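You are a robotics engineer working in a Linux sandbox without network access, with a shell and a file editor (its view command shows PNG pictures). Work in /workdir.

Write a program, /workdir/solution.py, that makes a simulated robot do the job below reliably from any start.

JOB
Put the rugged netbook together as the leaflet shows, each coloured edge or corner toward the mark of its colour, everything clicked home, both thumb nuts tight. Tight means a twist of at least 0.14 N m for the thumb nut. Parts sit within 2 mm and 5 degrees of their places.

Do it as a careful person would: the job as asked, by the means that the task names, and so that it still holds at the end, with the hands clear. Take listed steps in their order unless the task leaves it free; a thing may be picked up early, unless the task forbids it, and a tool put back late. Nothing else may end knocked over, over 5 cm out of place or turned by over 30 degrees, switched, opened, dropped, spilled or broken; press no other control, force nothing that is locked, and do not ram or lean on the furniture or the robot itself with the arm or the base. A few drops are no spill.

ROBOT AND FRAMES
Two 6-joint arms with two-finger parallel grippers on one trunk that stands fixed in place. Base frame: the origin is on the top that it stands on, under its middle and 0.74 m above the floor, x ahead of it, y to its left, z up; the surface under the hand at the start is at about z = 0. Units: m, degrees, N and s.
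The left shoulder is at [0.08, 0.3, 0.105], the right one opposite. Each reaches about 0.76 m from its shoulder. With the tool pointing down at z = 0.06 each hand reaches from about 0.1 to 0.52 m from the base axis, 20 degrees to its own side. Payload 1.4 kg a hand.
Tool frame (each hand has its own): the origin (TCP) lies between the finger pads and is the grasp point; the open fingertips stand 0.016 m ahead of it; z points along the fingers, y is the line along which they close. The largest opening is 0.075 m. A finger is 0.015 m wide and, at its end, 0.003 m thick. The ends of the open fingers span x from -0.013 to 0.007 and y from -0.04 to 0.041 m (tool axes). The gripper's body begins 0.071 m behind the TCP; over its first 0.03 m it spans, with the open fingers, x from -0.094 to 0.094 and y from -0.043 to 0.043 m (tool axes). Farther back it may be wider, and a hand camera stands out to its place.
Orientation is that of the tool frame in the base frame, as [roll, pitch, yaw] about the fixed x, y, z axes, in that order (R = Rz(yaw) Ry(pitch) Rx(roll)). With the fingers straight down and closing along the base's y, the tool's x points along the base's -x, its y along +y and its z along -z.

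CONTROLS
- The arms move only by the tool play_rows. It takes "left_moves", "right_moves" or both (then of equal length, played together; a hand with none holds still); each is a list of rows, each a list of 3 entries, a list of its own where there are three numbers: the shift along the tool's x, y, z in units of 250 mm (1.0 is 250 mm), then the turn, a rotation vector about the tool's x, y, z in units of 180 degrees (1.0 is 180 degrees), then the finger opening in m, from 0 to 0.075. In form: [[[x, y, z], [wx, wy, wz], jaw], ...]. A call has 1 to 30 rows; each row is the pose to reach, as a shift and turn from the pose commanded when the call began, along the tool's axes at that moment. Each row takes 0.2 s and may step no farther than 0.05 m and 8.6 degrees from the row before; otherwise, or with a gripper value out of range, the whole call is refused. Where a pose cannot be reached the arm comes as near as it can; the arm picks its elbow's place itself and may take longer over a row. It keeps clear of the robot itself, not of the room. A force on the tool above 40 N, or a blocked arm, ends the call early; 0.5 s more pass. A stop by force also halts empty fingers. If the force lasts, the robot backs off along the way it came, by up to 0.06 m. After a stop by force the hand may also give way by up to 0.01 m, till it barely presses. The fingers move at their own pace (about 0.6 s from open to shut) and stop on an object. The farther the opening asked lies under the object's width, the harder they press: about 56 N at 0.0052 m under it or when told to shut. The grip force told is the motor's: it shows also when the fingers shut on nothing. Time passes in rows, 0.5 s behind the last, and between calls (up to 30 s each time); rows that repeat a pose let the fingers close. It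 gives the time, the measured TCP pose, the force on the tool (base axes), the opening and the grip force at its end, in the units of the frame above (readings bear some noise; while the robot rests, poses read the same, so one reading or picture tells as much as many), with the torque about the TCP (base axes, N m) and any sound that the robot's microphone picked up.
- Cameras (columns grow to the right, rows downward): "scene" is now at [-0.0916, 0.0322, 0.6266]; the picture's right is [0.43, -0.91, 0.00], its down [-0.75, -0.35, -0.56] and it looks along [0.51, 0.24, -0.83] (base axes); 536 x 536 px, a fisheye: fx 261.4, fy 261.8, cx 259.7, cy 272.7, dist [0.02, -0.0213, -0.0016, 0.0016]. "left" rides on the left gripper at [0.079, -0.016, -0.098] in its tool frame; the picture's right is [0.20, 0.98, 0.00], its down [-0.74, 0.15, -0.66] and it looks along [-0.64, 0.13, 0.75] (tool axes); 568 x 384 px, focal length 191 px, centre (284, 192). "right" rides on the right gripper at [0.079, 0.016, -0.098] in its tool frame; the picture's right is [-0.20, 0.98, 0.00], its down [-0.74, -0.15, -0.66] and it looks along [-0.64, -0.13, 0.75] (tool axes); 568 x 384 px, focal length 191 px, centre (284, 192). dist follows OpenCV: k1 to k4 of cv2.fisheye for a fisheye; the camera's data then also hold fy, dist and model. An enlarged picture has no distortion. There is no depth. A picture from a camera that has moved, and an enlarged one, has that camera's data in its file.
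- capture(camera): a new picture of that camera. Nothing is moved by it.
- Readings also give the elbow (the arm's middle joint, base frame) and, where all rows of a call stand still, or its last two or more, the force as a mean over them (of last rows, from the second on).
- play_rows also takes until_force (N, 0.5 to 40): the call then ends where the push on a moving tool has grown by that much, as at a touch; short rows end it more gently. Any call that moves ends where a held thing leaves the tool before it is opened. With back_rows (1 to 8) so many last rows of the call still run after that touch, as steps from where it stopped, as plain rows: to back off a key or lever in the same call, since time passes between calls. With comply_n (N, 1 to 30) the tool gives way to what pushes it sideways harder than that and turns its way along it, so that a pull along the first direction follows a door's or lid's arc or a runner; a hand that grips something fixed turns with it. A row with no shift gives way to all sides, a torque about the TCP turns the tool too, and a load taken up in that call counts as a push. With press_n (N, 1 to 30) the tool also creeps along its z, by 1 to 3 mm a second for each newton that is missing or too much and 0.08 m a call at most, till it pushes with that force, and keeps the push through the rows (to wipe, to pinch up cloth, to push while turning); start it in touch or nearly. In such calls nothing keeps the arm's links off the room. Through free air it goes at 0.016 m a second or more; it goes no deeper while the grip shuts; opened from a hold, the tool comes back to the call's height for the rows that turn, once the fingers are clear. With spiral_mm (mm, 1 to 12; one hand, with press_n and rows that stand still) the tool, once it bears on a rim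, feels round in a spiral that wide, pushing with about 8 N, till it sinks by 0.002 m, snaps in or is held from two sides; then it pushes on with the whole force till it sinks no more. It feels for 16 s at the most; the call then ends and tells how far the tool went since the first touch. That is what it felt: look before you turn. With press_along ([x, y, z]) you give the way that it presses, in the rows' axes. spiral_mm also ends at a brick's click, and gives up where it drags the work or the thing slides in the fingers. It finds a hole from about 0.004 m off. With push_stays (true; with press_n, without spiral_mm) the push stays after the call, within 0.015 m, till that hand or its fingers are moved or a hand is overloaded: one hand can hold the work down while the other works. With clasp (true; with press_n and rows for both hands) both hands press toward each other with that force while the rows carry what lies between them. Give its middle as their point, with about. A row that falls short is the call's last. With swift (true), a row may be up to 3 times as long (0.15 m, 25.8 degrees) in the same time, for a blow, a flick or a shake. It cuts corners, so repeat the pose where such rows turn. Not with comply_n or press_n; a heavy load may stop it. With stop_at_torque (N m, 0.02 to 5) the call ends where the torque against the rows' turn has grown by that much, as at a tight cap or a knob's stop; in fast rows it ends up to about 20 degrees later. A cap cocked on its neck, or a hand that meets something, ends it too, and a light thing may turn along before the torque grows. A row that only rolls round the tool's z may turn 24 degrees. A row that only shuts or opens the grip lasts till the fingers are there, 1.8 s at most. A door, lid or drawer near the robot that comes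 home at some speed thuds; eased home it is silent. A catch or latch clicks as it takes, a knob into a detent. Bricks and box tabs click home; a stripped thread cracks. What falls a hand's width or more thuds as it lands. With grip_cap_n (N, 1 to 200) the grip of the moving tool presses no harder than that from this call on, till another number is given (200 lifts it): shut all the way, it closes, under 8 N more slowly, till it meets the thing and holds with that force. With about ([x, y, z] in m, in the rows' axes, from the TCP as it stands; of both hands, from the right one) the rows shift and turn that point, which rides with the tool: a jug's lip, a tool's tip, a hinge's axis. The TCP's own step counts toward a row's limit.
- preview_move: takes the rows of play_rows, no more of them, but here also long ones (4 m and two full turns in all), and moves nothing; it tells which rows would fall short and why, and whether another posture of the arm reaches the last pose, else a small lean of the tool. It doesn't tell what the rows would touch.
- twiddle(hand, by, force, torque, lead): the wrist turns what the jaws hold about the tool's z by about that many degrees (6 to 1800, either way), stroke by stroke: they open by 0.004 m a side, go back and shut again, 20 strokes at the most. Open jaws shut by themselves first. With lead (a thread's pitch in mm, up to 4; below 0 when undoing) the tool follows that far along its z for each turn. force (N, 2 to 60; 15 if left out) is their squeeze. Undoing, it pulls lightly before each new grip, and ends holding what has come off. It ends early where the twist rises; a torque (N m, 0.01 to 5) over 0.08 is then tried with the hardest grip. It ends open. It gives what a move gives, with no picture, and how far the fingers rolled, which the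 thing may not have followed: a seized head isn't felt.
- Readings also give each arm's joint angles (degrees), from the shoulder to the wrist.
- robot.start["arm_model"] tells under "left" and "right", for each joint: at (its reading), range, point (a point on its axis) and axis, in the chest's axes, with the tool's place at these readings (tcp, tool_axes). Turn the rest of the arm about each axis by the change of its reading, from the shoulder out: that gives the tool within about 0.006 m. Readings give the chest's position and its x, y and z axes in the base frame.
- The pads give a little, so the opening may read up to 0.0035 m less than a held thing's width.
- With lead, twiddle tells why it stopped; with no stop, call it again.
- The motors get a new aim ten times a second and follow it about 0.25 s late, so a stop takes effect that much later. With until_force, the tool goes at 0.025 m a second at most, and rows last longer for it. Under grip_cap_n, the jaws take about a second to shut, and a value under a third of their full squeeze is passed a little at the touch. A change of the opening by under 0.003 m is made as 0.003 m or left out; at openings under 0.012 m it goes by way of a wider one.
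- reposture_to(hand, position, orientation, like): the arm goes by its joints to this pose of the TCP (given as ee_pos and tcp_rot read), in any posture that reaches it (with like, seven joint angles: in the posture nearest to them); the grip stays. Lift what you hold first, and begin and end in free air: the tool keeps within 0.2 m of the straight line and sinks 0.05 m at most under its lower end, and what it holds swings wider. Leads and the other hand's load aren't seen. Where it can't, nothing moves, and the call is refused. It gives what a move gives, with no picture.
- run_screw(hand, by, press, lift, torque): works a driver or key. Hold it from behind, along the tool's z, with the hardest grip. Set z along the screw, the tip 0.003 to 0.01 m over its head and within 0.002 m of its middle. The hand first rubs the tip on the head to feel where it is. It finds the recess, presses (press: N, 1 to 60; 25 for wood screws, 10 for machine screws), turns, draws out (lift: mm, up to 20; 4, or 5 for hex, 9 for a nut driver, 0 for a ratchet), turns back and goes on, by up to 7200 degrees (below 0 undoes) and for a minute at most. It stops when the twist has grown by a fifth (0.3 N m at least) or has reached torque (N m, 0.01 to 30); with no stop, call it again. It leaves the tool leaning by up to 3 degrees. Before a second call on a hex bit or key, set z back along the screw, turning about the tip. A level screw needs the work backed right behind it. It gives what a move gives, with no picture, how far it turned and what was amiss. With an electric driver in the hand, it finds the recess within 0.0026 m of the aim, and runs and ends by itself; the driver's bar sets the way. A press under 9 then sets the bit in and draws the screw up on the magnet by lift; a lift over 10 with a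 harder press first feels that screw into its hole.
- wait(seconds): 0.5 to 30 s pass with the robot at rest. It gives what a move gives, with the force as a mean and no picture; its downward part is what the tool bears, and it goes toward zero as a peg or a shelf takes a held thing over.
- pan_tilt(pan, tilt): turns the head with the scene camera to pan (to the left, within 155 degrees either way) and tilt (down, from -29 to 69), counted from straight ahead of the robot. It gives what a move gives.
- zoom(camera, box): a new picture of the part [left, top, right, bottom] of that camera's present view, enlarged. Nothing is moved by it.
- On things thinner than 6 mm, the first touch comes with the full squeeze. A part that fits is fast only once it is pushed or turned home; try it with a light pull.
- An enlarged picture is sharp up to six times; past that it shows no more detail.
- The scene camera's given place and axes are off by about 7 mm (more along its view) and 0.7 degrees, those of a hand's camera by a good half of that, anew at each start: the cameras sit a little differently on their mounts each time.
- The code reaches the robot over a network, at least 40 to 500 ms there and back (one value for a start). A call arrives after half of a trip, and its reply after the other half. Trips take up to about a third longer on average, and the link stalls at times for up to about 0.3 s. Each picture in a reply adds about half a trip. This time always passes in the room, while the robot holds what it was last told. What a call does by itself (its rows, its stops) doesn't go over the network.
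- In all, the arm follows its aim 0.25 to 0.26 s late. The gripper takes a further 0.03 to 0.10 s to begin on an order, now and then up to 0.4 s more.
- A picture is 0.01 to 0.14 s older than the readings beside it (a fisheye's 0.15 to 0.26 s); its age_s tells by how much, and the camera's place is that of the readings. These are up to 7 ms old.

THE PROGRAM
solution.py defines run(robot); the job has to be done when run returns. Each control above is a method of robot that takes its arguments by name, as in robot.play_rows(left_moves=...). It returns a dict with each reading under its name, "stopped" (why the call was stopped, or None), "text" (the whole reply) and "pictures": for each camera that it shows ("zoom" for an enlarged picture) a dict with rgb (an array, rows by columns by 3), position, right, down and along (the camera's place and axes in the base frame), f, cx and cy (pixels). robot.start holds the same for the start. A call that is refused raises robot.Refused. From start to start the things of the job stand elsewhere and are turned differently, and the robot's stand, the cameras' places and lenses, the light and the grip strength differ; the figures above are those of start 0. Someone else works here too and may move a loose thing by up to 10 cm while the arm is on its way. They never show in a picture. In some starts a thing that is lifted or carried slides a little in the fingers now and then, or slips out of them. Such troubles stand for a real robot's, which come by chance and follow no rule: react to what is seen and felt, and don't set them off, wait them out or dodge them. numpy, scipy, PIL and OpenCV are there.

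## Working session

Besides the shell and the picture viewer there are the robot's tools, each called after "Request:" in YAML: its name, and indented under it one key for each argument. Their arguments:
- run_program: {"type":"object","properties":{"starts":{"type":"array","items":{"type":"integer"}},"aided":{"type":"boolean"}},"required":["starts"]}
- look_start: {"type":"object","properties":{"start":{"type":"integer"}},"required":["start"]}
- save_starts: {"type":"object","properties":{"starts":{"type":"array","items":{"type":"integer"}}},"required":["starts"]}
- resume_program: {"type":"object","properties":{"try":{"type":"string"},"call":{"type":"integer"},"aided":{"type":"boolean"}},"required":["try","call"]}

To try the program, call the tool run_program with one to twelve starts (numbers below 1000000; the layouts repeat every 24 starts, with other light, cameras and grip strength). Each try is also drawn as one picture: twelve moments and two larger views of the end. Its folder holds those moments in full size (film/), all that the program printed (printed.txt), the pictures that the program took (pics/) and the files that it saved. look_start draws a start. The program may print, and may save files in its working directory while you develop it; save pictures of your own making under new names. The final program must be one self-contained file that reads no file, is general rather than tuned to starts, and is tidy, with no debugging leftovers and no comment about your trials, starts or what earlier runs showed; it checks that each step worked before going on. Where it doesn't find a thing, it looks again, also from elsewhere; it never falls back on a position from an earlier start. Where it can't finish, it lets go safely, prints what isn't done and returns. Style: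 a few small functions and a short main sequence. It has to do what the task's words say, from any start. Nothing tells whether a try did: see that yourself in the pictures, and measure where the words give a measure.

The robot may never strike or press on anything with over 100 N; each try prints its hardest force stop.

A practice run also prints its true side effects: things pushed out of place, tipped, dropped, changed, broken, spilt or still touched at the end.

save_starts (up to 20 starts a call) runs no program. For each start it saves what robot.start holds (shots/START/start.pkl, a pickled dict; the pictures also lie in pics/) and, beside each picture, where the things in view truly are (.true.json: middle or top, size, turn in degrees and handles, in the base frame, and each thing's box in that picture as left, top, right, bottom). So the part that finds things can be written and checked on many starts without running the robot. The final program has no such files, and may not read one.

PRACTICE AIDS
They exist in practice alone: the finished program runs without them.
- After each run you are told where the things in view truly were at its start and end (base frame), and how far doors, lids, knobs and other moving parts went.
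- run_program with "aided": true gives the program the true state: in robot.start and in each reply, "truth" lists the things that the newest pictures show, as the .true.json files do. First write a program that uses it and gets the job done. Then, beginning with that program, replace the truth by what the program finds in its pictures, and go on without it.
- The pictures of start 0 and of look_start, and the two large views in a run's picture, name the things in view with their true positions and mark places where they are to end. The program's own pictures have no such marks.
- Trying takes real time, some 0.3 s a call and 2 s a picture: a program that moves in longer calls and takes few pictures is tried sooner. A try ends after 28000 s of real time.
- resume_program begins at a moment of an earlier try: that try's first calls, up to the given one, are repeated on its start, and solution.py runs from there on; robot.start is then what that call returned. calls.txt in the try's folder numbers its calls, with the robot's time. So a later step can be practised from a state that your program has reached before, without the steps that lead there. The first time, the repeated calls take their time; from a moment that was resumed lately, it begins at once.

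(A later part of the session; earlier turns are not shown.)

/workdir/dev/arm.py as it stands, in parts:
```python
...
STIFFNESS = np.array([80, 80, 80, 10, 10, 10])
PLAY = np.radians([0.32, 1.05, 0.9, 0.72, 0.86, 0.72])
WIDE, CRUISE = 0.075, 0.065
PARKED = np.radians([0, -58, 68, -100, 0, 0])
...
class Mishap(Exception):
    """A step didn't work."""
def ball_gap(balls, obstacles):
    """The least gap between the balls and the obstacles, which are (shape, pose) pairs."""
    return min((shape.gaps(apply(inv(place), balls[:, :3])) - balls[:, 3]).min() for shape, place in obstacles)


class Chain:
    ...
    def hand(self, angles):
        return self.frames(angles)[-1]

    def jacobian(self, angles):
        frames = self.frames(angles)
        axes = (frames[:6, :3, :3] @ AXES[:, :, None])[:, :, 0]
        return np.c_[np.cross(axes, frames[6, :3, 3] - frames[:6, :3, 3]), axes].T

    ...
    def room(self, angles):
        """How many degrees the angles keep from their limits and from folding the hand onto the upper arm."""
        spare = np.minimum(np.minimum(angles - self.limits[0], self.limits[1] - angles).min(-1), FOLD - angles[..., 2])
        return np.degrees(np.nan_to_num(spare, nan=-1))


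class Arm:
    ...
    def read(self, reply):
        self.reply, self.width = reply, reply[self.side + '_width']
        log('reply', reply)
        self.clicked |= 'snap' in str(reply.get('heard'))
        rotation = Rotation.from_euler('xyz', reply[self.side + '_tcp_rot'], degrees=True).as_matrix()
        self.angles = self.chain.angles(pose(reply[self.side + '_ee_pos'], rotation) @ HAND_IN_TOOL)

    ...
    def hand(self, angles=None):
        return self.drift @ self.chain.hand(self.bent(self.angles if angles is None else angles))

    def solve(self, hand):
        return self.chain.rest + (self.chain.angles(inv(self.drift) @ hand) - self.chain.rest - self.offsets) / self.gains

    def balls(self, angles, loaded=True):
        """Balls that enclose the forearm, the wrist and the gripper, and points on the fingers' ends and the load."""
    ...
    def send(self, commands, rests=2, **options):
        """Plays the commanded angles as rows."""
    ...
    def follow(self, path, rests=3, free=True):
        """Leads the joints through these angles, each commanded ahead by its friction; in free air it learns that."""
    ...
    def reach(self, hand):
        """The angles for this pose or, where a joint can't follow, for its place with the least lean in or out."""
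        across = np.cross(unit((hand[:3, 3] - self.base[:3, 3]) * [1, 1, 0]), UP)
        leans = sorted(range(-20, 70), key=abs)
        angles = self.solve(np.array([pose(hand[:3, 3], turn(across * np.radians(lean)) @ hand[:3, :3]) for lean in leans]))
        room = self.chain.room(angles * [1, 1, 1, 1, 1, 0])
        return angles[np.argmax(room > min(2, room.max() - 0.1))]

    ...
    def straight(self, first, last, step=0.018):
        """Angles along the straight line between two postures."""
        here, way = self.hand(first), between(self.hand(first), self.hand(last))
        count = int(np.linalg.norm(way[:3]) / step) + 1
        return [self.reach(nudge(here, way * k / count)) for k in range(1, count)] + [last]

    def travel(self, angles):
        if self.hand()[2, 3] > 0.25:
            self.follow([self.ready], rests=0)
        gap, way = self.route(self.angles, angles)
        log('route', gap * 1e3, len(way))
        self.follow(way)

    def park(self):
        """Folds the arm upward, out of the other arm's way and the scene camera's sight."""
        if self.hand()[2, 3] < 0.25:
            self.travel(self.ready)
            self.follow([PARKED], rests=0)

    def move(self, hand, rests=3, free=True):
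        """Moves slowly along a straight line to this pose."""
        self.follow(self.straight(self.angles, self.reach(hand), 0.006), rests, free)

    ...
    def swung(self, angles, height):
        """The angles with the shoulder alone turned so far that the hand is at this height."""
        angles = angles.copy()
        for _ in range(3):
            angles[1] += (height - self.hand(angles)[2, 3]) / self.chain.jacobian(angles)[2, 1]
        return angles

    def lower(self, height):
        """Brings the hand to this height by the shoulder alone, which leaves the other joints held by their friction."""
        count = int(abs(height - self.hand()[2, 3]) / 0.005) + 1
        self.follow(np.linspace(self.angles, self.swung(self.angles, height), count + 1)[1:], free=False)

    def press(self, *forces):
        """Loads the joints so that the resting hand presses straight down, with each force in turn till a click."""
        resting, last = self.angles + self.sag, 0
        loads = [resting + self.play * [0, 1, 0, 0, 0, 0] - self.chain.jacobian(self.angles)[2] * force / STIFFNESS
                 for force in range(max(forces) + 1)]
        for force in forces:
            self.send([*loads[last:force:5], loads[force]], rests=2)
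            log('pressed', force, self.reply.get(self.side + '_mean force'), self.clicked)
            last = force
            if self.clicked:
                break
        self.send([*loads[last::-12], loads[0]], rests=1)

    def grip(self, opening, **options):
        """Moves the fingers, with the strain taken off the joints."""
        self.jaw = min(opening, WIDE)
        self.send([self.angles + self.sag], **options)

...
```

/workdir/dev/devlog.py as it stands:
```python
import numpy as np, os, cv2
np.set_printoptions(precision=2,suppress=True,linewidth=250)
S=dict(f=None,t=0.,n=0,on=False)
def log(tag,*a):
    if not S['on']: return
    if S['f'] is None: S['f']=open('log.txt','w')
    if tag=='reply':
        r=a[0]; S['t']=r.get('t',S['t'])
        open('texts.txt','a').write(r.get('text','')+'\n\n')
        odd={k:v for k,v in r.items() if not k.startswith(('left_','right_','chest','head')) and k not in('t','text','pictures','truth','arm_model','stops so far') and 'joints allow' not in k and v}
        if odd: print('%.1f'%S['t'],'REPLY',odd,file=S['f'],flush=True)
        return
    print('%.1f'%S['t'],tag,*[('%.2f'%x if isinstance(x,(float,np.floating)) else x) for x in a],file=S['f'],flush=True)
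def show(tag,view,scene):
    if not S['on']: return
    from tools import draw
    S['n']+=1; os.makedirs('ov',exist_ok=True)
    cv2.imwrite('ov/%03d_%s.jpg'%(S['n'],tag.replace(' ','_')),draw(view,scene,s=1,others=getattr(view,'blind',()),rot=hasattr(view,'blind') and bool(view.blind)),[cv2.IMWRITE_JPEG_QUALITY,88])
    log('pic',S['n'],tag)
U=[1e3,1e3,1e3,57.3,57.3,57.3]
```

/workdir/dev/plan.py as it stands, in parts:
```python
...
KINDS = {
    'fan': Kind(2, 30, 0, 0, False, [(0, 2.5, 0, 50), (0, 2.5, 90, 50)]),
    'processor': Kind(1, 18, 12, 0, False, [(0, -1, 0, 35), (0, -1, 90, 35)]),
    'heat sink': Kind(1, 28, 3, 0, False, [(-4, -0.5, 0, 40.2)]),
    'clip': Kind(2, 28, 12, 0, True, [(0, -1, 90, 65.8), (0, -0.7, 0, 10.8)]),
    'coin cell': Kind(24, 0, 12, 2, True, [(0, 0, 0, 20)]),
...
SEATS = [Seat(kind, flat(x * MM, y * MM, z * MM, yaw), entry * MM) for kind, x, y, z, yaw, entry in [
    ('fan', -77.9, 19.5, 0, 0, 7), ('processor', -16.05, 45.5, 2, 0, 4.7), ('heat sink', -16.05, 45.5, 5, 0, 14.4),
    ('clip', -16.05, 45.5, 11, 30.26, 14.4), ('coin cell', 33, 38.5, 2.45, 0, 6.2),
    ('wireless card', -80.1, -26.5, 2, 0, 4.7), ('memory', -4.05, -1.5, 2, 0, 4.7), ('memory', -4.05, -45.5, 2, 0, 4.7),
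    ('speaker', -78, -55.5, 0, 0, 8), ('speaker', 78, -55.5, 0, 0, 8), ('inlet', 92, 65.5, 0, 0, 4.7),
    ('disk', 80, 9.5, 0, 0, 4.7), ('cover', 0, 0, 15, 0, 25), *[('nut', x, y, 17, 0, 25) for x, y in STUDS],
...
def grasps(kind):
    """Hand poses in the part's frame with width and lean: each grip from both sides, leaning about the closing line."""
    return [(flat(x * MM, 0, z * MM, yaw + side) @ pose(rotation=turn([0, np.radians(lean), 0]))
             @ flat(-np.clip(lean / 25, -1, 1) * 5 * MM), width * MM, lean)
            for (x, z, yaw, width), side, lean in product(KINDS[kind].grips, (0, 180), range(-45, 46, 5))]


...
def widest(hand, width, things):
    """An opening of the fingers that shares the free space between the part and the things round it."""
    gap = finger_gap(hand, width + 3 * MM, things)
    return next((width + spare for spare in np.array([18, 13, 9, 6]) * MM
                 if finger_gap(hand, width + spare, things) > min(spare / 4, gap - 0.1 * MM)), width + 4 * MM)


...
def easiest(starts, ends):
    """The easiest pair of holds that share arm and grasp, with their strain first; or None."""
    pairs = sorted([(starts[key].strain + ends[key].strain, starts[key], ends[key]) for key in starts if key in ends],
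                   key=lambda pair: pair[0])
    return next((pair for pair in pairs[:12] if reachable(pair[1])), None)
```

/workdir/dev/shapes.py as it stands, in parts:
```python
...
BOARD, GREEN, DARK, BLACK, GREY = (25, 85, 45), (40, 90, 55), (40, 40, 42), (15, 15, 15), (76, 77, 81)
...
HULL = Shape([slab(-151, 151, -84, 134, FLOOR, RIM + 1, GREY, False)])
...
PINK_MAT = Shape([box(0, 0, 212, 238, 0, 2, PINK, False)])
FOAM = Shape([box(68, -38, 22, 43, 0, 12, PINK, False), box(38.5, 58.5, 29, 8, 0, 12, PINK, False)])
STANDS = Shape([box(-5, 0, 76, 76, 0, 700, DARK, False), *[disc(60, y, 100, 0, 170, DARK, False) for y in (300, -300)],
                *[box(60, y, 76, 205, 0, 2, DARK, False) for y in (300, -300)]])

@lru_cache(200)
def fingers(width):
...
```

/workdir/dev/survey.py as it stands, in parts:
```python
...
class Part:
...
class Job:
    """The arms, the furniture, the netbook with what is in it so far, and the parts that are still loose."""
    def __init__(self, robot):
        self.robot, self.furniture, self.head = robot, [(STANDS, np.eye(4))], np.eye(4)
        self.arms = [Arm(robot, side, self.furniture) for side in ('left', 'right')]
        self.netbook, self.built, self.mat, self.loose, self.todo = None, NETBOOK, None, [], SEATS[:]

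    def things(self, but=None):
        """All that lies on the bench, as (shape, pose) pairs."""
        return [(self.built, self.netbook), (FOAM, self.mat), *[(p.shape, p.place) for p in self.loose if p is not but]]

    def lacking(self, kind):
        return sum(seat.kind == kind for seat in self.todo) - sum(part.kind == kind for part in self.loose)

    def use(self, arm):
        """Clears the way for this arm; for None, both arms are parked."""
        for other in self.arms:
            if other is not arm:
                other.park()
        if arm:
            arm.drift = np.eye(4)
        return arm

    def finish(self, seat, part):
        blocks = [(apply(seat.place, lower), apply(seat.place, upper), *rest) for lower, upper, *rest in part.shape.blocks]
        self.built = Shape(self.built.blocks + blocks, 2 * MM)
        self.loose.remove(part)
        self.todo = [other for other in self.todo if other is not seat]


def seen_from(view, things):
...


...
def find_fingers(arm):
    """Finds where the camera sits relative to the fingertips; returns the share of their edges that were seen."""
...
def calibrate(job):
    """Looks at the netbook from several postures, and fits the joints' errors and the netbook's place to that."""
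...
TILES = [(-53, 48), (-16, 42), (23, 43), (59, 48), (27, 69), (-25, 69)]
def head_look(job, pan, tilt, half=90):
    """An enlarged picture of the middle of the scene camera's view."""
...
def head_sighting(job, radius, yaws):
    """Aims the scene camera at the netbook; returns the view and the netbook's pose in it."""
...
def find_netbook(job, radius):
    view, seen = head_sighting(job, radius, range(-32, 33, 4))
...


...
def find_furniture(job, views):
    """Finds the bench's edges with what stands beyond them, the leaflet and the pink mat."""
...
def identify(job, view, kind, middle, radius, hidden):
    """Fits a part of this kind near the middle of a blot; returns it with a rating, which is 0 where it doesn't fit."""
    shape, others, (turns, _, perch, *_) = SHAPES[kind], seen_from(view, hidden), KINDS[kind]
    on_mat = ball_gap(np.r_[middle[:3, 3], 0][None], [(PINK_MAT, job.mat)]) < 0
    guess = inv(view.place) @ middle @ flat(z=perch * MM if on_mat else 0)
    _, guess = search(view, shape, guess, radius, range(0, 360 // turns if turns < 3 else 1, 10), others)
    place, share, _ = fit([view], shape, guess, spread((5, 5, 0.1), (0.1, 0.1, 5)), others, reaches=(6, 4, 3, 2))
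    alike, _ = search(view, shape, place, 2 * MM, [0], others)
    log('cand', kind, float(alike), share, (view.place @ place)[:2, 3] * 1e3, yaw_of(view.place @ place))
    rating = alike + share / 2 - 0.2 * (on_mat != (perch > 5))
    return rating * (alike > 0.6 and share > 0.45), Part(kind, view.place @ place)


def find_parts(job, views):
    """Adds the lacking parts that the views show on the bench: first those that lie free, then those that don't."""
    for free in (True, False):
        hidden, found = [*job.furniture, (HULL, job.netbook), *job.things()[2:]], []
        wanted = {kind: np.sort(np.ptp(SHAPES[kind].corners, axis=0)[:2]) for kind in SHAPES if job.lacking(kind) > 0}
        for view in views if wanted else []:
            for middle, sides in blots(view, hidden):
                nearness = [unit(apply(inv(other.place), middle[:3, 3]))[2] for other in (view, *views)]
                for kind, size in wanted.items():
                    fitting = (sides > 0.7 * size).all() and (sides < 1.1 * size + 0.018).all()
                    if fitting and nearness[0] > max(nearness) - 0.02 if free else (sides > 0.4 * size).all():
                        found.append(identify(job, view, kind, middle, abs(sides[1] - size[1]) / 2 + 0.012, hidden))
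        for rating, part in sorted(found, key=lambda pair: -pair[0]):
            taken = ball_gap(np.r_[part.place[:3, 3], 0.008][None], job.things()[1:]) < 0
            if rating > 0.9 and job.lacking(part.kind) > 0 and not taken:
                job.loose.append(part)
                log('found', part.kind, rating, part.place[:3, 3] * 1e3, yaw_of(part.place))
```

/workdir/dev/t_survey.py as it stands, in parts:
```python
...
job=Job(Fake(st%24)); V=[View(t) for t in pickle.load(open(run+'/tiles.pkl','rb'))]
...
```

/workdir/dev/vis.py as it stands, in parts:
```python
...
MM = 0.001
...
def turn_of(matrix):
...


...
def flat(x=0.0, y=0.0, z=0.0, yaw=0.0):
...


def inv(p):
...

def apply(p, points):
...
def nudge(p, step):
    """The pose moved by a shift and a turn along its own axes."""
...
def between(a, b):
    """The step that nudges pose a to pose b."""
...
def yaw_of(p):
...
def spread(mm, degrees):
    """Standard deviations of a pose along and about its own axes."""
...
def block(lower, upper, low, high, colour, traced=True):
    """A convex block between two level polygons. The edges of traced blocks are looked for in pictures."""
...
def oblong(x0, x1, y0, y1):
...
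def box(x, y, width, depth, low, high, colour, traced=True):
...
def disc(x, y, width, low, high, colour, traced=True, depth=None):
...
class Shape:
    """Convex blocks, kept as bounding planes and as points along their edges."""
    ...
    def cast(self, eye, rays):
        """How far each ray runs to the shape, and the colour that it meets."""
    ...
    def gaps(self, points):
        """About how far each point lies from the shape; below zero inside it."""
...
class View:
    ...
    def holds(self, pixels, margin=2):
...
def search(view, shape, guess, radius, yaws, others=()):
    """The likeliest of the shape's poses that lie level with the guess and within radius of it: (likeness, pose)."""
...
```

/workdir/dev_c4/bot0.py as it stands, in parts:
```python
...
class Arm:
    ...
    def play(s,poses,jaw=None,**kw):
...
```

View /workdir/tmp/m0.png

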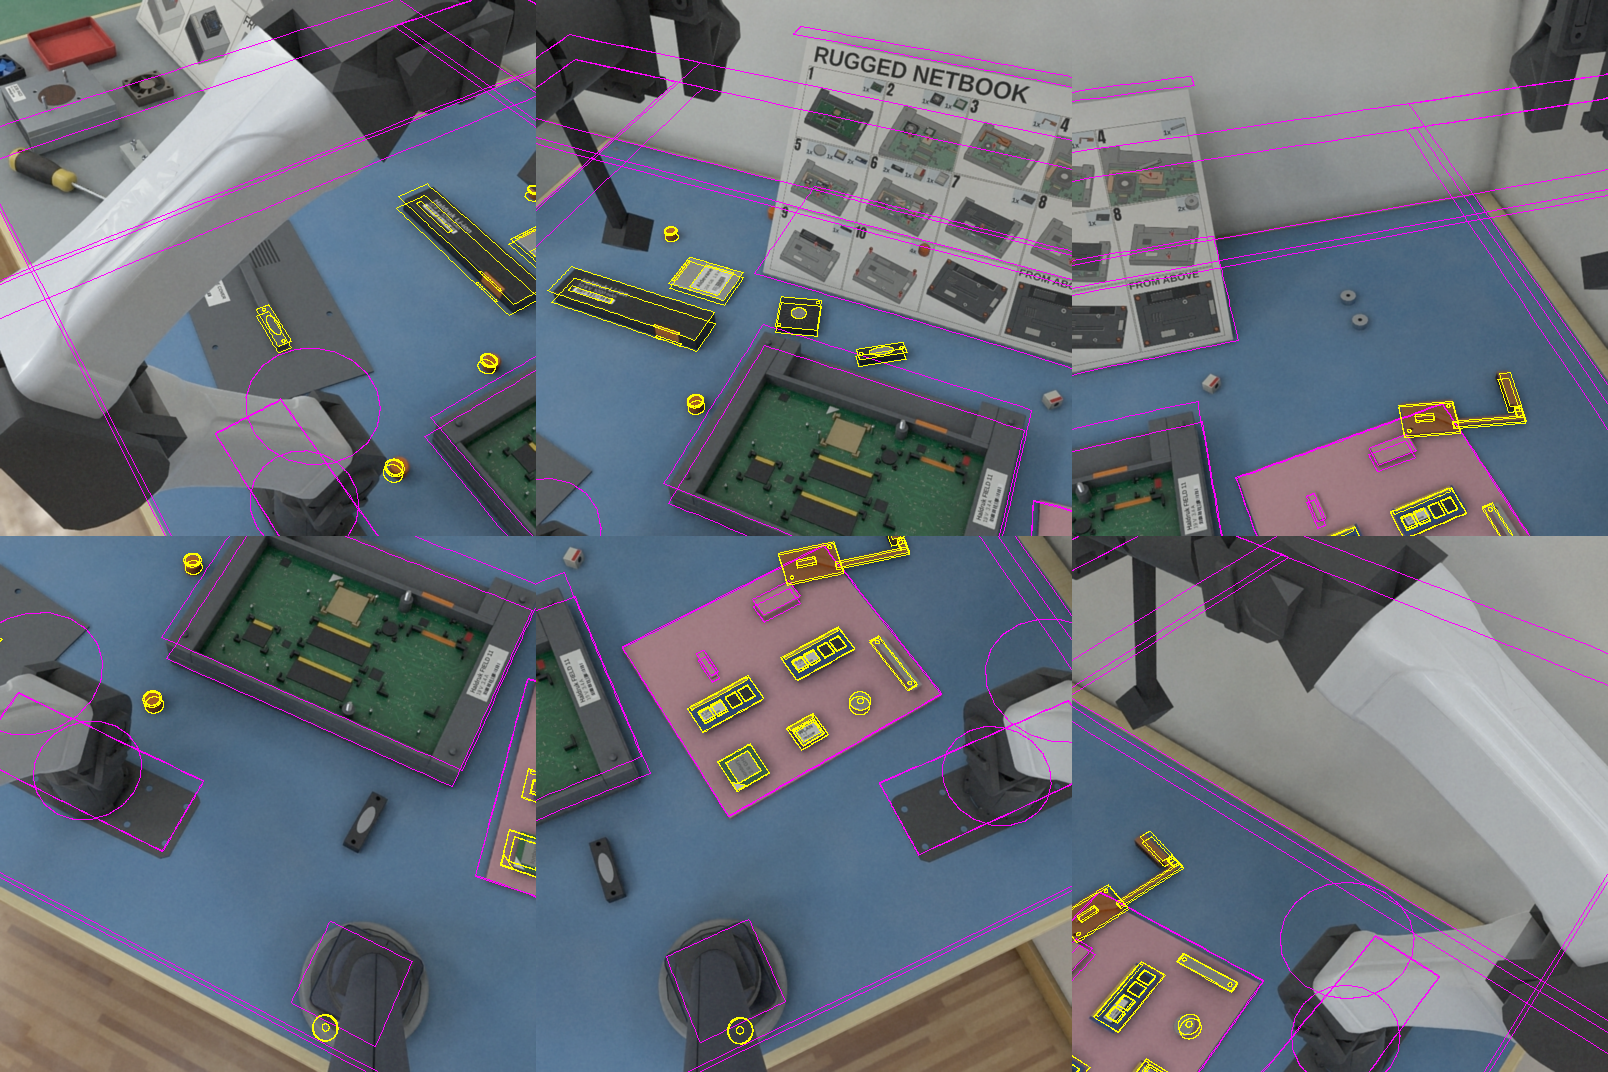

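```bash
cd /workdir/dev && python - <<'E'
import re
s=open('shapes.py').read()
old=s[s.index("STANDS = Shape("):s.index("@lru_cache(200)")]
new='''STANDS = Shape([disc(-8, 0, 112, 0, 12, DARK, False), block(oblong(-60, 34, -42, 42), oblong(-160, -50, -42, 42), 0, 400, DARK, False),
                *[disc(60, y, 100, 0, 170, DARK, False) for y in (300, -300)],
                *[box(60, y, 84, 220, 0, 2, DARK, False) for y in (300, -300)]])


'''
s=s.replace(old,new); open('shapes.py','w').write(s)
s=open('survey.py').read()
s=s.replace("on_mat = ball_gap(np.r_[middle[:3, 3], 0][None], [(PINK_MAT, job.mat)]) < 0","on_mat = PINK_MAT.gaps(apply(inv(job.mat), middle[None, :3, 3]))[0] < MM")
open('survey.py','w').write(s)
E
for r in 0 6; do python t_survey.py ../runs/018_start$r;  grep -c cand ../tmp/a.txt; grep found ../tmp/a.txt | awk '{printf "%s %s %s; ", $3,$4,$5}'; echo; done
```

```text
time 27.731619834899902 lacking [('cover', 1), ('foot', 1)]
coin  18/-7; nut ?[ 552. -214.]; nut ?[ 507. -216.]; fan 20/0; clip 17/0; speak 15/-0; foot ?[147. 279.]; foot ?[543. 495.]; batte 20/0; disk 22/0; wirel 16/1; proce 16/1; speak 19/0; foot 18/-7; memor 17/0; memor 17/0; inlet 19/-1; heat  13/-2; 
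101
coin cell 1.45; nut 1.45 [; nut 1.45 [; fan 1.44 [470.36; clip 1.44 [; speaker 1.42 [127.1; foot 1.41 [146.78; foot 1.38 [542.97; battery 1.37 [400.16; disk 1.37 [482.46; wireless card 1.37; processor 1.35 [160.34; speaker 1.32 [451.69; foot 1.32 [306.83; memory 1.32 [228.2; memory 1.31 [; inlet 1.31 [460.42; heat sink 1.11; 
time 33.83641719818115 lacking []
coin  ?[ 230. -346.]; nut 12/3; fan 13/-1; nut 17/-2; foot ?[281. 193.]; speak 12/-2; disk 12/-1; foot ?[564. 252.]; clip 10/-1; foot 15/-3; foot ?[508. 240.]; batte 15/-1; speak 14/-1; wirel 7/-1; proce 11/-0; inlet 11/-0; memor 8/-1; memor 10/-2; cover 8/-1; heat  9/0; 
101
coin cell 1.46; nut 1.44 [; fan 1.44 [482.6; nut 1.44 [; foot 1.43 [280.6; speaker 1.43 [; disk 1.42 [465.94; foot 1.41 [563.81; clip 1.41 [; foot 1.41 [529.03; foot 1.40 [508.5; battery 1.39 [445.8; speaker 1.36 [; wireless card 1.34; processor 1.30 [; inlet 1.30 [; memory 1.29 [; memory 1.22 [; cover 1.35 [242.75; heat sink 1.07; 
```

```bash
cd /workdir/dev && cp work.py work_old.py && cat > work.py <<'E'
from survey import *


# ---------------------------------------------------------------- looking closely

def locate(job, arm, part, radius):
    """Finds a part on the bench within radius of where it is thought to lie; returns the share of its edges seen."""
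    view = arm.look(apply(part.place, part.shape.corners), radius + 0.008)
    guess, turns = inv(view.place) @ part.place, KINDS[part.kind].turns
    if radius:
        yaws = [0] if turns > 2 else range(-12, 13, 4) if radius < 0.05 else range(0, 360 // turns, 6)
        alike, guess = search(view, part.shape, guess, radius, yaws, seen_from(view, job.screens(part)))
        log('search', part.kind, radius, float(alike))
        if alike < 0.6:
            show('nofind', view, [(part.shape, guess)])
            return 0
    doubt = spread((5, 5, 3), (3, 3, 4) if part.kind == 'heat sink' else (0.7, 0.7, 0.01 if turns > 2 else 4))
    place, share, _ = fit([view], part.shape, guess, doubt, view.blind, reaches=(3, 2, 1, 0.6))
    log('locate', part.kind, share, between(part.place, view.place @ place) * U, (view.place @ place)[:3, 3] * 1e3)
    show('locate', view, [(part.shape, place)])
    if share > 0.45:
        part.place = view.place @ place
    return share * (share > 0.45)


def register(job, arm, view, doubt, part):
    """Corrects the arm's idea of where its hand is by what the view shows of the netbook round the part."""
    guess, others = inv(view.place) @ job.netbook, seen_from(view, [(part.shape, part.place)])
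    place, share, _ = fit([view], job.built, guess, spread(doubt, doubt / 6), others,
                          reaches=(doubt + 2, doubt / 2 + 1.5, 1.5, 1))
    log('register', share, between(guess, place) * U)
    if share < 0.5:
        show('noreg', view, [(job.built, place)])
        raise Mishap("the netbook isn't seen where it stood")
    arm.drift = job.netbook @ inv(view.place @ place) @ arm.drift
    view.place = arm.hand() @ arm.mount


def regauge(job, arm, view, reach):
    """Measures how the held part sits between the fingers, where it may have slid."""
    part, closing, guess = arm.held, np.abs(arm.grasp[:3, 1]) > 0.7, inv(arm.grasp @ arm.mount)
    turning = np.where(closing, reach, 0.3) * [1, 1, 0.01 if KINDS[part.kind].turns > 2 else 1]
    place, share, _ = fit([view], part.shape, guess, spread(np.where(closing, 0.3, reach / 2), turning),
                          seen_from(view, [(job.built, job.netbook)]), reaches=(reach, 0.6 * reach, 1, 0.6, 0.6))
    log('regauge', share, between(guess, place) * U)
    show('held', view, [(part.shape, place), (job.built, inv(view.place) @ job.netbook)])
    if share < 0.35:
        raise Mishap(f"the {part.kind} isn't seen between the fingers")
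    arm.grasp, part.place = inv(arm.mount @ place), view.place @ place


def sight_load(job, arm, doubt):
    """Looks at the netbook and at the part that the hand holds over it."""
    arm.held.place = arm.hand() @ inv(arm.grasp)
    view = arm.look(apply(arm.held.place, arm.held.shape.corners), 0.2 if doubt > 3 else 0.04)
    register(job, arm, view, doubt, arm.held)
    regauge(job, arm, view, max(doubt, 2))


def inspect(job, arm, part, doubt=2):
    """Measures where a part lies in the netbook."""
    view = arm.look(apply(part.place, part.shape.corners), 0.2 if doubt > 3 else 0.04)
    register(job, arm, view, doubt, part)
    guess, others = inv(view.place) @ part.place, seen_from(view, [(job.built, job.netbook)])
    turning = (2, 2, 0.01 if KINDS[part.kind].turns > 2 else 4)
    fits = [fit([view], part.shape, guess, spread((4, 4, 2), turning), others, reaches=(3, 2, 1, 0.6), start=guess @ shift)
            for shift in (flat(), flat(0.004), flat(-0.004), flat(0, 0.004), flat(0, -0.004))]
    place, share, _ = max(fits, key=lambda found: found[1] + 0.03 * (found is fits[0]))
    log('inspect', part.kind, share, between(guess, place) * U)
    show('inspect', view, [(part.shape, place), (job.built, inv(view.place) @ job.netbook)])
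    if share < 0.4:
        job.loose.remove(part)
        raise Mishap(f"the {part.kind} isn't seen where it was put")
    part.place = view.place @ place


def misfit(kind, goal, place):
    """How far the part's guides lie to the side of where they should, and how far the highest one lies above it."""
    off, lever, turns = between(goal, place), KINDS[kind].lever * MM, KINDS[kind].turns
    twist = (off[5] + np.pi / turns) % (2 * np.pi / turns) - np.pi / turns
    tilt = np.linalg.norm((inv(goal) @ place)[:2, 2])
    log('misfit', off * U)
    return np.linalg.norm(off[:2]) + lever * abs(twist) / 2, off[2] + lever * tilt / 2


# ---------------------------------------------------------------- taking parts and putting them down

def settle(arm, goal, rise, tolerance, lever):
    """Corrects the posture until the shoulder alone would lower the hand to the goal; returns how far it was off."""
    errors = []
    for attempt in range(16):
        landing = arm.swung(arm.angles, goal[2, 3])
        miss = np.r_[goal[:3, 3] - arm.hand(landing)[:3, 3], turn_of(goal @ inv(arm.hand(landing)))]
        error = np.linalg.norm(miss[:2]) + abs(miss[5]) * lever * MM
        above, tilt = arm.hand()[2, 3] - goal[2, 3], np.degrees(np.linalg.norm(miss[3:5]))
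        errors.append(error + max(above - 2 * rise, 0))
        log('align', attempt, miss * U, 'above', above * 1e3)
        if error > 5 * MM or tilt > 1.5 + attempt / 10 or not 0.4 * rise < above < rise + 5 * MM:
            arm.follow(arm.straight(arm.angles, arm.swung(arm.reach(goal), goal[2, 3] + rise), 0.008))
        elif error > tolerance * (1 + attempt / 8):
            steps = np.linalg.solve(arm.chain.jacobian(landing)[np.ix_([2, 0, 1, 5], [1, 3, 4, 5])], miss[[2, 0, 1, 5]])
            arm.follow([arm.angles + np.r_[0, 0, 0, steps[1:]]])
        else:
            return errors[0]
    raise Mishap(f"the {arm.side} hand doesn't settle")


def descend(arm, height):
    """Lowers the hand to about this height, unless something is in the way."""
    arm.lower(height)
    for _ in range(4):
        if arm.hand()[2, 3] > height + 0.5 * MM:
            arm.send([arm.command + [0, 0.003, 0, 0, 0, 0]])


def take(job, arm, part, hold):
    """From above the part, brings the fingers round it and shuts them."""
    goal, top = part.place @ hold.grasp, part.shape.corners[:, 2].max() - hold.grasp[2, 3]
    arm.jaw = min(widest(goal, hold.width, job.things(part)), WIDE)
    arm.move(flat(z=top + 0.007) @ goal)
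    settle(arm, goal, 5 * MM, 1.2 * MM, hold.width / MM / 2)
    descend(arm, goal[2, 3])
    slip = between(hold.grasp, inv(part.place) @ arm.hand())
    arm.grip(0.0)
    log('gripped', slip * U, arm.width * 1e3, hold.width * 1e3, arm.reply[arm.side + '_grip_force'])
    if not -5 * MM < arm.width - hold.width < 1.5 * MM or slip[2] > min(0.6 * top, 4 * MM):
        raise Mishap(f"the fingers didn't close on the {part.kind} as they should")
    arm.held, arm.grasp = part, nudge(hold.grasp, slip * [1, 0, 1, 0, 1, 0])


def pick(job, part, hold):
    """Goes to the part and takes it; returns False if it lies elsewhere now, so that a new plan is needed."""
    arm, planned = job.use(hold.arm), hold.hand @ inv(hold.grasp)
    arm.jaw, part.place = min(hold.width + 0.024, WIDE), planned
    arm.travel(arm.reach(flat(z=0.035) @ hold.hand))
    if job.in_netbook(part):
        inspect(job, arm, part, 5)
    elif not (share := locate(job, arm, part, 0.025)):
        arm.rise(0.05, rests=3)
        if not locate(job, arm, part, 0.12):
            job.loose.remove(part)
        return False
    elif np.linalg.norm(between(planned, part.place) * [1, 1, 1, 0, 0, 0.07]) > 0.018:
        return False
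    elif share < 0.8 or np.linalg.norm(between(planned, part.place)[:3]) > 0.008:
        arm.move(flat(z=0.025) @ part.place @ hold.grasp)
        locate(job, arm, part, 0)
    take(job, arm, part, hold)
    arm.rise(0.02, rests=0)
    return True


def release(job, arm):
    """Opens the fingers as far as there is room, and rises."""
    part, arm.held = arm.held, None
    part.place = arm.hand() @ inv(arm.grasp)
    arm.grip(widest(arm.hand(), arm.width + 1.2 * MM, job.things(part)))
    arm.rise(part.shape.corners[:, 2].max() - arm.grasp[2, 3] + 0.012, rests=3)


def lay_down(job, arm, place):
    """Puts the held part down on the bench."""
    part, goal = arm.held, place @ arm.grasp
    arm.travel(arm.reach(flat(z=0.012) @ goal))
    arm.move(flat(z=-0.003) @ goal, free=False)
    descend(arm, goal[2, 3] - 0.003)
    release(job, arm)
    part.place = flat(*part.place[:2, 3], place[2, 3], yaw_of(part.place))


# ---------------------------------------------------------------- setting parts into the netbook

def wiggle(arm):
    """Shakes the wrist a little, to help a part that rests on the edge of its guides to slide in."""
    ways = np.array([[1, 0, 1], [0, 1, -1], [-1, 0, 1], [0, -1, -1], [0.5, 0, 0.5], [0, 0.5, 0], [0, 0, 0]])
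    arm.send([arm.command + np.r_[0, 0, 0, way * (arm.play[3:] + 0.02)] for way in ways for _ in range(2)], rests=1)


def enter(arm, level, depth):
    """Lowers the held part into its guides. With the part at their bottom, the hand is at the given level."""
    def above():
        return arm.hand()[2, 3] - level

    arm.lower(level + depth - 5 * MM)
    log('touch', above() * 1e3, 'depth', depth * 1e3)
    if above() > max(depth - 2.5 * MM, 2.5 * MM):
        wiggle(arm)
        log('wiggled', above() * 1e3)
    if 2 * MM < above() < depth - 1.5 * MM:
        arm.rise(-above() - 2 * MM, rests=3)
        log('sunk', above() * 1e3)
    if above() > 0.7 * MM:
        arm.press(6)
        log('eased', above() * 1e3)


def insert(job, seat, hold):
    """Carries the held part to its seat and sets it in, trying again till it is seen to lie within its guides."""
    arm, kind = hold.arm, KINDS[seat.kind]
    place = flat(z=kind.proud * MM) @ hold.hand @ inv(hold.grasp)
    depth = job.netbook[2, 3] + seat.entry - place[2, 3]
    entry = flat(z=depth) @ place
    arm.travel(arm.reach(flat(z=0.02) @ entry @ arm.grasp))
    arm.clicked = False
    for attempt in range(6):
        for look in range(4):
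            sight_load(job, arm, 1.5 if look else 5)
            if settle(arm, entry @ arm.grasp, 0.006, 0.6 * MM, kind.lever) < 2.5 * MM and look:
                break
        enter(arm, (place @ arm.grasp)[2, 3], depth)
        if arm.clicked:
            return
        sight_load(job, arm, 1.5)
        aside, above = misfit(seat.kind, place, arm.held.place)
        log('SEATED', attempt, aside * 1e3, above * 1e3, depth * 1e3)
        if aside < 2.5 * MM and above < depth - 2 * MM or depth < 5 * MM and aside < (1.2 + attempt / 4) * MM:
            return
        arm.rise(depth - above + 0.012, rests=3)
    raise Mishap(f"the {seat.kind} doesn't go into its seat")


def push_home(job, seat, part, last, forces):
    """Presses on the middle of the seated part with the shut fingertips; returns the arm that did it."""
    top = job.netbook @ seat.place @ flat(z=part.shape.gaps(UP[None])[0] * -1 + 1)
    options = holds(job.arms, 'fingertips', top, job.things(part), 0, 3 * MM, near=last).values()
    hold = min(options, key=lambda hold: hold.strain + (hold.arm.leverage(hold.arm.solve(hold.hand)) / 0.04) ** 2)
    arm, rise = job.use(hold.arm, last), part.place[2, 3] - (job.netbook @ seat.place)[2, 3] + 0.006
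    arm.jaw = 0.0
    log('push', arm.side, np.degrees(arm.solve(hold.hand) - arm.angles), hold.strain, top[2, 3] * 1e3)
    if arm is not last or np.abs(arm.solve(hold.hand) - arm.angles).max() > 0.3:
        arm.travel(arm.reach(flat(z=rise + 0.012) @ hold.hand))
        register(job, arm, arm.look(), 5, part)
    arm.grip(0.0)
    settle(arm, hold.hand, rise, 1.5 * MM, 0)
    arm.lower(top[2, 3] - 2 * MM)
    before = arm.hand()[2, 3] - top[2, 3]
    arm.clicked = False
    arm.press(*forces)
    log('PUSHED', before * 1e3, between(hold.hand, arm.hand()) * U, arm.clicked)
    arm.jaw = 0.04
    arm.rise(0.025, rests=3)
    return arm


def fit_in(job, seat, hold):
    """Sets the held part into its seat, clicks it home if it is of that kind, and checks how it lies."""
    arm, part, clicks = hold.arm, hold.arm.held, KINDS[seat.kind].clicks
    insert(job, seat, hold)
    if clicks and not arm.clicked and not KINDS[seat.kind].proud:
        arm.press(10, 15, 20, 26, 32)
    clicked = arm.clicked
    release(job, arm)
    for forces in ((10, 15, 20, 26, 32, 38), (38,), None):
        inspect(job, arm, part)
        aside, above = misfit(seat.kind, job.netbook @ seat.place, part.place)
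        log('CHECK', seat.kind, aside * 1e3, above * 1e3, clicked)
        if clicked or aside < 1.5 * MM and (seat.kind == 'nut' or above < 1.8 * MM and not clicks):
            return
        if aside > 3 * MM or not forces:
            raise Mishap(f"the {seat.kind} doesn't lie in its seat")
        arm = push_home(job, seat, part, arm, forces if clicks else (8,))
        clicked = arm.clicked
E
python - <<'E'
s=open('/workdir/dev/arm.py').read()
old=s[s.index("    def press(self, *forces):"):s.index("    def grip(self")]
new='''    def leverage(self, angles):
        """The lever with which an upright force on the fingertips works on the wrist."""
        return np.linalg.norm(self.chain.jacobian(angles)[2, 3:5])

    def press(self, *forces):
        """Loads the joints so that the resting hand presses straight down, with each force in turn till a click."""
        last = 0
        for force in np.unique(np.minimum(forces, WRIST_TORQUE / self.leverage(self.angles))):
            resting = self.angles + self.sag + self.play * [0, 1, 0, 0, 0, 0]
            load = -self.chain.jacobian(self.angles)[2] / STIFFNESS
            self.send([resting + load * step for step in np.linspace(last, force, int((force - last) / 5) + 2)[1:]])
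            log('pressed', force, self.reply.get(self.side + '_mean force'), self.clicked, self.hand()[:3, 3] * 1e3)
            last = force
            if self.clicked:
                break
        self.send(np.linspace(self.command, self.angles + self.sag, int(last / 12) + 2)[1:], rests=1)

'''
s=s.replace(old,new).replace("WIDE, CRUISE = 0.075, 0.065","WIDE, CRUISE, WRIST_TORQUE = 0.075, 0.065, 3.2")
open('/workdir/dev/arm.py','w').write(s)
s=open('/workdir/dev/survey.py').read()
s=s.replace('''    def lacking(self, kind):''','''    def screens(self, but=None):
        """All that hides the mats."""
        return [*self.furniture, (HULL, self.netbook), *self.things(but)[2:]]

    def in_netbook(self, part):
        return HULL.gaps(apply(inv(self.netbook), part.place[None, :3, 3]) * [1, 1, 0])[0] < 0

    def lacking(self, kind):''')
s=s.replace('''    def use(self, arm):
        """Clears the way for this arm; for None, both arms are parked."""
        for other in self.arms:
            if other is not arm:
                other.park()
        if arm:
            arm.drift = np.eye(4)
        return arm''','''    def use(self, arm, at_work=None):
        """Clears the way for this arm; for None, both arms are parked."""
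        for other in self.arms:
            if other is not arm:
                other.park()
        if arm and arm is not at_work:
            arm.drift = np.eye(4)
        return arm''')
s=s.replace("hidden, found = [*job.furniture, (HULL, job.netbook), *job.things()[2:]], []","hidden, found = job.screens(), []")
s=s.replace("rating = alike + share / 2 - 0.2 * (on_mat != (perch > 5))","rating = alike + share / 2 - 0.2 * (perch == 0 if on_mat else perch > 5)")
open('/workdir/dev/survey.py','w').write(s)
E
cat t_plan.py; cat lg.sh
```

```text
from truth import *
from plan import *
import time
nets=pickle.load(open('/workdir/tmp/nets.pkl','rb'))
for st in map(int,sys.argv[1:]):
    arms=[Arm(Fake(st),s) for s in('left','right')]; N=nets[st]; N[2,3]=BOARD_HEIGHT; loose=parts(st); fixed=[(BENCH,np.eye(4)),(NETBOOK,N)]; line=[]; t=time.time()
    for seat in SEATS:
        ends=holds(arms,seat.kind,N@seat.place,fixed,3*MM,lift=(KINDS[seat.kind].proud+2.3)*MM)
        c=[i for i,(k,P) in enumerate(loose) if k==seat.kind]
        tag=seat.kind[:4]
        if c:
            k,P=loose.pop(c[0]); starts=holds(arms,k,P,fixed+[(SHAPES[a],b) for a,b in loose],8*MM)
            pr=easiest(starts,ends); lean=lambda h:round(np.degrees(np.arccos(min(1,h.hand[2,2]))))
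            if pr: line.append(f'{tag}:{pr[0].arm.side[0]}{lean(pr[1])}')
            else: line.append(f'{tag}:**{"".join(sorted({a[0] for a,_ in starts}))}>{"".join(sorted({a[0] for a,_ in ends}))}')
        elif not ends: line.append(tag+':NOEND')
        fixed.append((SHAPES[seat.kind],N@seat.place))
    print(st,' '.join(line),'%.0fs'%(time.time()-t))
#!/bin/bash
# usage: lg.sh run_dir [pattern to drop]
grep -v " pic \| move \| res \| sight \| cal \| fingers ${2:+\\|$2}" $1/log.txt | cut -c1-${W:-170}
```

```bash
cd /workdir/dev && python - <<'E'
s=open('work.py').read()
s=s.replace("flat(z=part.shape.gaps(UP[None])[0] * -1 + 1)","flat(z=1 - part.shape.cast(UP, -UP[None])[0][0])")
s+='''

# ---------------------------------------------------------------- the thumb nuts

def stroke_for(job, place):
    """The arm that can turn a nut at this place the farthest, and the hand's poses for that clockwise stroke."""
    grasp, runs = next(grasp for grasp, _, lean in grasps('nut') if lean == 0), []
    hands = np.array([place @ flat(yaw=-yaw) @ grasp for yaw in range(0, 720, 6)])
    for arm in job.arms:
        angles = arm.solve(hands)
        clear = np.minimum(arm.chain.room(angles), arm.chain.room(arm.solve(flat(z=0.015) @ hands))) > 4
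        clear[clear] = [ball_gap(arm.balls(posture), job.furniture) > 5 * MM for posture in angles[clear]]
        runs += [(arm, hands[first:last]) for first, last in np.flatnonzero(np.diff(np.r_[0, clear, 0])).reshape(-1, 2)]
    return *max(runs, key=lambda run: len(run[1])), grasp
'''
open('work.py','w').write(s)
E
cat > main.py <<'E'
from work import *


# ---------------------------------------------------------------- planning the next move

def free_spots(job, part):
    """Places on the blue mat with room for the part, the most comfortable first."""
    things, found = [*job.screens(part), (PINK_MAT, job.mat)], []
    outline, turns = part.shape.edges[::12, :3] * [1, 1, 0] + 2 * MM * UP, KINDS[part.kind].turns
    for x, y, yaw in product(np.arange(0.12, 0.5, 0.03), np.arange(-0.45, 0.6, 0.03), range(0, 360 // turns, 45)):
        spot, reaches = flat(x, y, 0, yaw), np.hypot(x - 0.06, y - np.array([0.3, -0.3]))
        if ball_gap(np.c_[apply(spot, outline), np.zeros(len(outline))], things) > 0.025:
            found.append((np.abs(reaches - 0.3).min() + 0.5 * np.abs(reaches - 0.3).max(), spot))
    return [spot for _, spot in sorted(found, key=lambda pair: pair[0])]


def relay(job, part, starts, ends):
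    """The easiest move to a spot on the bench from which the part can go on, with the strain of both moves."""
    options = []
    for spot in free_spots(job, part)[:48]:
        middles = holds(job.arms, part.kind, spot, job.things(part), 8 * MM, among={*starts, *ends})
        first, second = easiest(starts, middles), easiest(middles, ends)
        if first and second:
            options.append((max(first[0], second[0]) + 4, *first[1:]))
        if len(options) > 7:
            break
    return min(options, key=lambda option: option[0], default=None)


def choose(job, seat):
    """The part to take for the seat and its holds at the start and the end, which may be a spot on the bench."""
    parts, options = [part for part in job.loose if part.kind == seat.kind], []
    parts = [part for part in parts if job.in_netbook(part)] or parts
    for part in parts:
        starts = holds(job.arms, seat.kind, part.place, job.things(part), (3 if job.in_netbook(part) else 8) * MM)
        ends = holds(job.arms, seat.kind, job.netbook @ seat.place, job.things(part), 3 * MM,
                     lift=(KINDS[seat.kind].proud + 2.3) * MM)
        starts = {key: hold._replace(strain=hold.strain + 2 * job.tried.count((key[0], hold.width, hold.grasp[0, 1].round())))
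                  for key, hold in starts.items()}
        move = easiest(starts, ends)
        log('direct', seat.kind, len(starts), len(ends), move and move[0])
        if not move or move[0] > 12:
            move = min(filter(None, [move, relay(job, part, starts, ends)]), key=lambda option: option[0], default=None)
        options += [(*move, part)] if move else []
    if not options:
        raise Mishap(f"no way is found to bring the {seat.kind} to its seat")
    return min(options, key=lambda option: option[0])[1:]


def advance(job, seat):
    """Makes one move toward filling the seat."""
    start, end, part = choose(job, seat)
    log('=====', seat.kind, start.arm.side, start.width * 1e3, 'strain', start.strain, end.strain, 'lean', np.degrees(np.arccos(min(1, end.hand[2, 2]))))
    if not pick(job, part, start):
        return
    goal = end.hand @ inv(end.grasp)
    if not job.in_netbook(Part(part.kind, goal)):
        return lay_down(job, end.arm, goal)
    job.tried.append((start.arm.side, start.width, start.grasp[0, 1].round()))
    fit_in(job, seat, end)
    if seat.kind == 'nut':
        tighten(job, seat, part)
    job.finish(seat, part)


def prepare(job):
    """Calibrates the cameras and the arms, and finds the netbook, the furniture and the parts."""
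    for arm in job.arms:
        find_fingers(arm)
    job.use(None)
    job.netbook = flat(0.29, 0.12, BOARD_HEIGHT, -90)
    find_netbook(job, 0.16)
    view, seen = head_sighting(job, 0.03, range(-4, 5, 2))
    views = [head_look(job, *tile) for tile in TILES]
    find_furniture(job, views)
    calibrate(job)
    job.head = inv(view.told) @ job.netbook @ inv(seen)
    log('head', between(np.eye(4), job.head) * U)
    for tile in views:
        tile.place = tile.told @ job.head
    find_furniture(job, views)
    find_parts(job, views)
    return views
E
python - <<'E'
s=open('/workdir/dev/survey.py').read()
s=s.replace("self.netbook, self.built, self.mat, self.loose, self.todo = None, NETBOOK, None, [], SEATS[:]","self.netbook, self.built, self.mat = None, NETBOOK, None\n        self.loose, self.todo, self.tried = [], SEATS[:], []")
s=s.replace("        self.loose.remove(part)\n","        self.loose.remove(part)\n        self.tried.clear()\n")
open('/workdir/dev/survey.py','w').write(s)
E
cat > exp7.py <<'E'
import sys; sys.path.insert(0,'/workdir/dev')
import main
from main import *
import devlog,os,pickle,truth,traceback,time
def tighten(job,seat,part):
    goal=job.netbook@seat.place
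    arm,hands,g=stroke_for(job,goal); last=next((a for a in job.arms if a.hand()[2,3]<.25),None); job.use(arm,last); log('STROKE',arm.side,6*(len(hands)-1))
    arm.jaw=.04; arm.travel(arm.reach(flat(z=.025)@hands[0])); inspect(job,arm,part,5); low=0
    caps=[8,8,8,12,12,12,12,12,12,12,12,12,12,12]; extra=[12,18,26,36,50]
    for k in range(16):
        h=part.place[2,3]-goal[2,3]; log('NUT',k,between(goal,part.place)[:3]*1e3)
        low+=h<.0007 or k>9
        if low>len(extra): break
        cap=extra[low-1] if low else caps[k]
        up=flat(z=max(h,0)); arm.move(flat(z=.005)@up@hands[0]); settle(arm,up@hands[0],.005,1.2*MM,0); descend(arm,(up@hands[0])[2,3])
        arm.grip(0.,grip_cap_n=cap,rests=6); out=[]; r=arm.reply; log('grip',cap,arm.width*1e3,r[arm.side+'_grip_force'])
        for piece in np.array_split(np.arange(1,len(hands)),4):
            arm.follow([arm.solve(flat(z=max(h-.001*i/60,0))@hands[i]) for i in piece],rests=2,free=False); r=arm.reply
            log('TW',np.degrees(arm.command-arm.angles).round(1),r[arm.side+'_torque'],r[arm.side+'_mean force'],'%.1f'%(arm.width*1e3),r[arm.side+'_grip_force'],between(goal@g,arm.hand())[2]*1e3)
        arm.grip(.04); arm.rise(.012); arm.follow([arm.solve(flat(z=.014+h)@H) for H in hands[::-1]])
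        inspect(job,arm,part)
    arm.grip(.04,grip_cap_n=200)
main.tighten=tighten
def run(robot):
    devlog.S['on']=True
    st=int(os.getcwd().split('start')[-1]); job=Job(robot); t=time.time()
    views=prepare(job); log('PREPARED',time.time()-t,[(k,job.lacking(k)) for k in SHAPES if job.lacking(k)])
    pickle.dump([(v.rgb.astype(np.uint8),v.f,v.centre,v.told,v.place) for v in views],open('views.pkl','wb'))
    for seat in {8:SEATS[:4]+SEATS[15:16],1:SEATS[4:8],0:SEATS[8:12]+SEATS[16:18],18:SEATS[12:14]}[st]:
        for attempt in range(3):
            if not any(s is seat for s in job.todo): break
            try: advance(job,seat)
            except Mishap as e:
                log('MISHAP',e)
                for A in job.arms:
                    if A.held: release(job,A)
                    elif A.hand()[2,3]<.06: A.grip(min(A.width+.01,WIDE)); A.rise(.03)
                break
            except Exception: log('CRASH',traceback.format_exc()); return
    job.use(None); log('END',time.time()-t)
E
cp exp7.py ../solution.py; python -c "import exp7"
```

```text
(no output)
```

Request:
run_program:
  starts: [18]

```text
start 18: the program ran to its end; ended at 705 s after 233 calls; force stops 0; side effects: none; picture: runs/019_start18/film.png
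truly, at the start (base frame, m): processor middle [0.232, -0.052, 0.014], turned -3.0 degrees; copper heat sink middle [0.492, -0.225, 0.003], turned -138.0 degrees; slim disk middle [0.475, 0.11, 0.005], turned -12.0 degrees; speaker middle [0.463, -0.049, 0.006], turned -119.0 degrees; speaker middle [0.487, 0.329, 0.006], turned 179.0 degrees; service cover middle [0.21, 0.517, 0.006], turned 76.0 degrees; spring clip middle [0.236, -0.237, 0.014], turned -34.0 degrees; blue memory board middle [0.298, -0.076, 0.014], turned -93.0 degrees; blue memory board middle [0.292, -0.181, 0.014], turned -93.0 degrees; wireless card middle [0.228, -0.122, 0.014], turned -93.0 degrees; coin cell middle [0.225, -0.182, 0.014], turned -93.0 degrees; thumb nut middle [0.318, -0.317, 0.005], turned 77.0 degrees; thumb nut middle [0.226, -0.327, 0.005], turned -11.0 degrees; netbook battery middle [0.411, 0.432, 0.01], turned -91.0 degrees; rubber foot middle [0.451, 0.292, 0.007], turned -58.0 degrees; rubber foot middle [0.359, 0.571, 0.007], turned 113.0 degrees
truly, at the end (base frame, m): processor middle [0.232, -0.052, 0.014], turned -3.0 degrees; blower fan middle [0.619, 0.457, 0.006], turned 37.0 degrees; copper heat sink middle [0.492, -0.225, 0.003], turned -138.0 degrees; slim disk middle [0.475, 0.11, 0.005], turned -12.0 degrees; charging inlet middle [0.504, 0.386, 0.006], turned 74.0 degrees; speaker middle [0.463, -0.049, 0.006], turned -119.0 degrees; speaker middle [0.487, 0.329, 0.006], turned 179.0 degrees; service cover middle [0.21, 0.517, 0.006], turned 76.0 degrees; spring clip middle [0.236, -0.237, 0.014], turned -34.0 degrees; blue memory board middle [0.298, -0.076, 0.014], turned -93.0 degrees; blue memory board middle [0.292, -0.181, 0.014],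 turned -93.0 degrees; wireless card middle [0.228, -0.122, 0.014], turned -93.0 degrees; thumb nut middle [0.357, 0.114, 0.045], turned 79.0 degrees; netbook battery middle [0.411, 0.432, 0.01], turned -91.0 degrees; rubber foot middle [0.359, 0.571, 0.007], turned 113.0 degrees; rubber foot middle [0.515, 0.433, 0.007], turned -80.0 degrees
```

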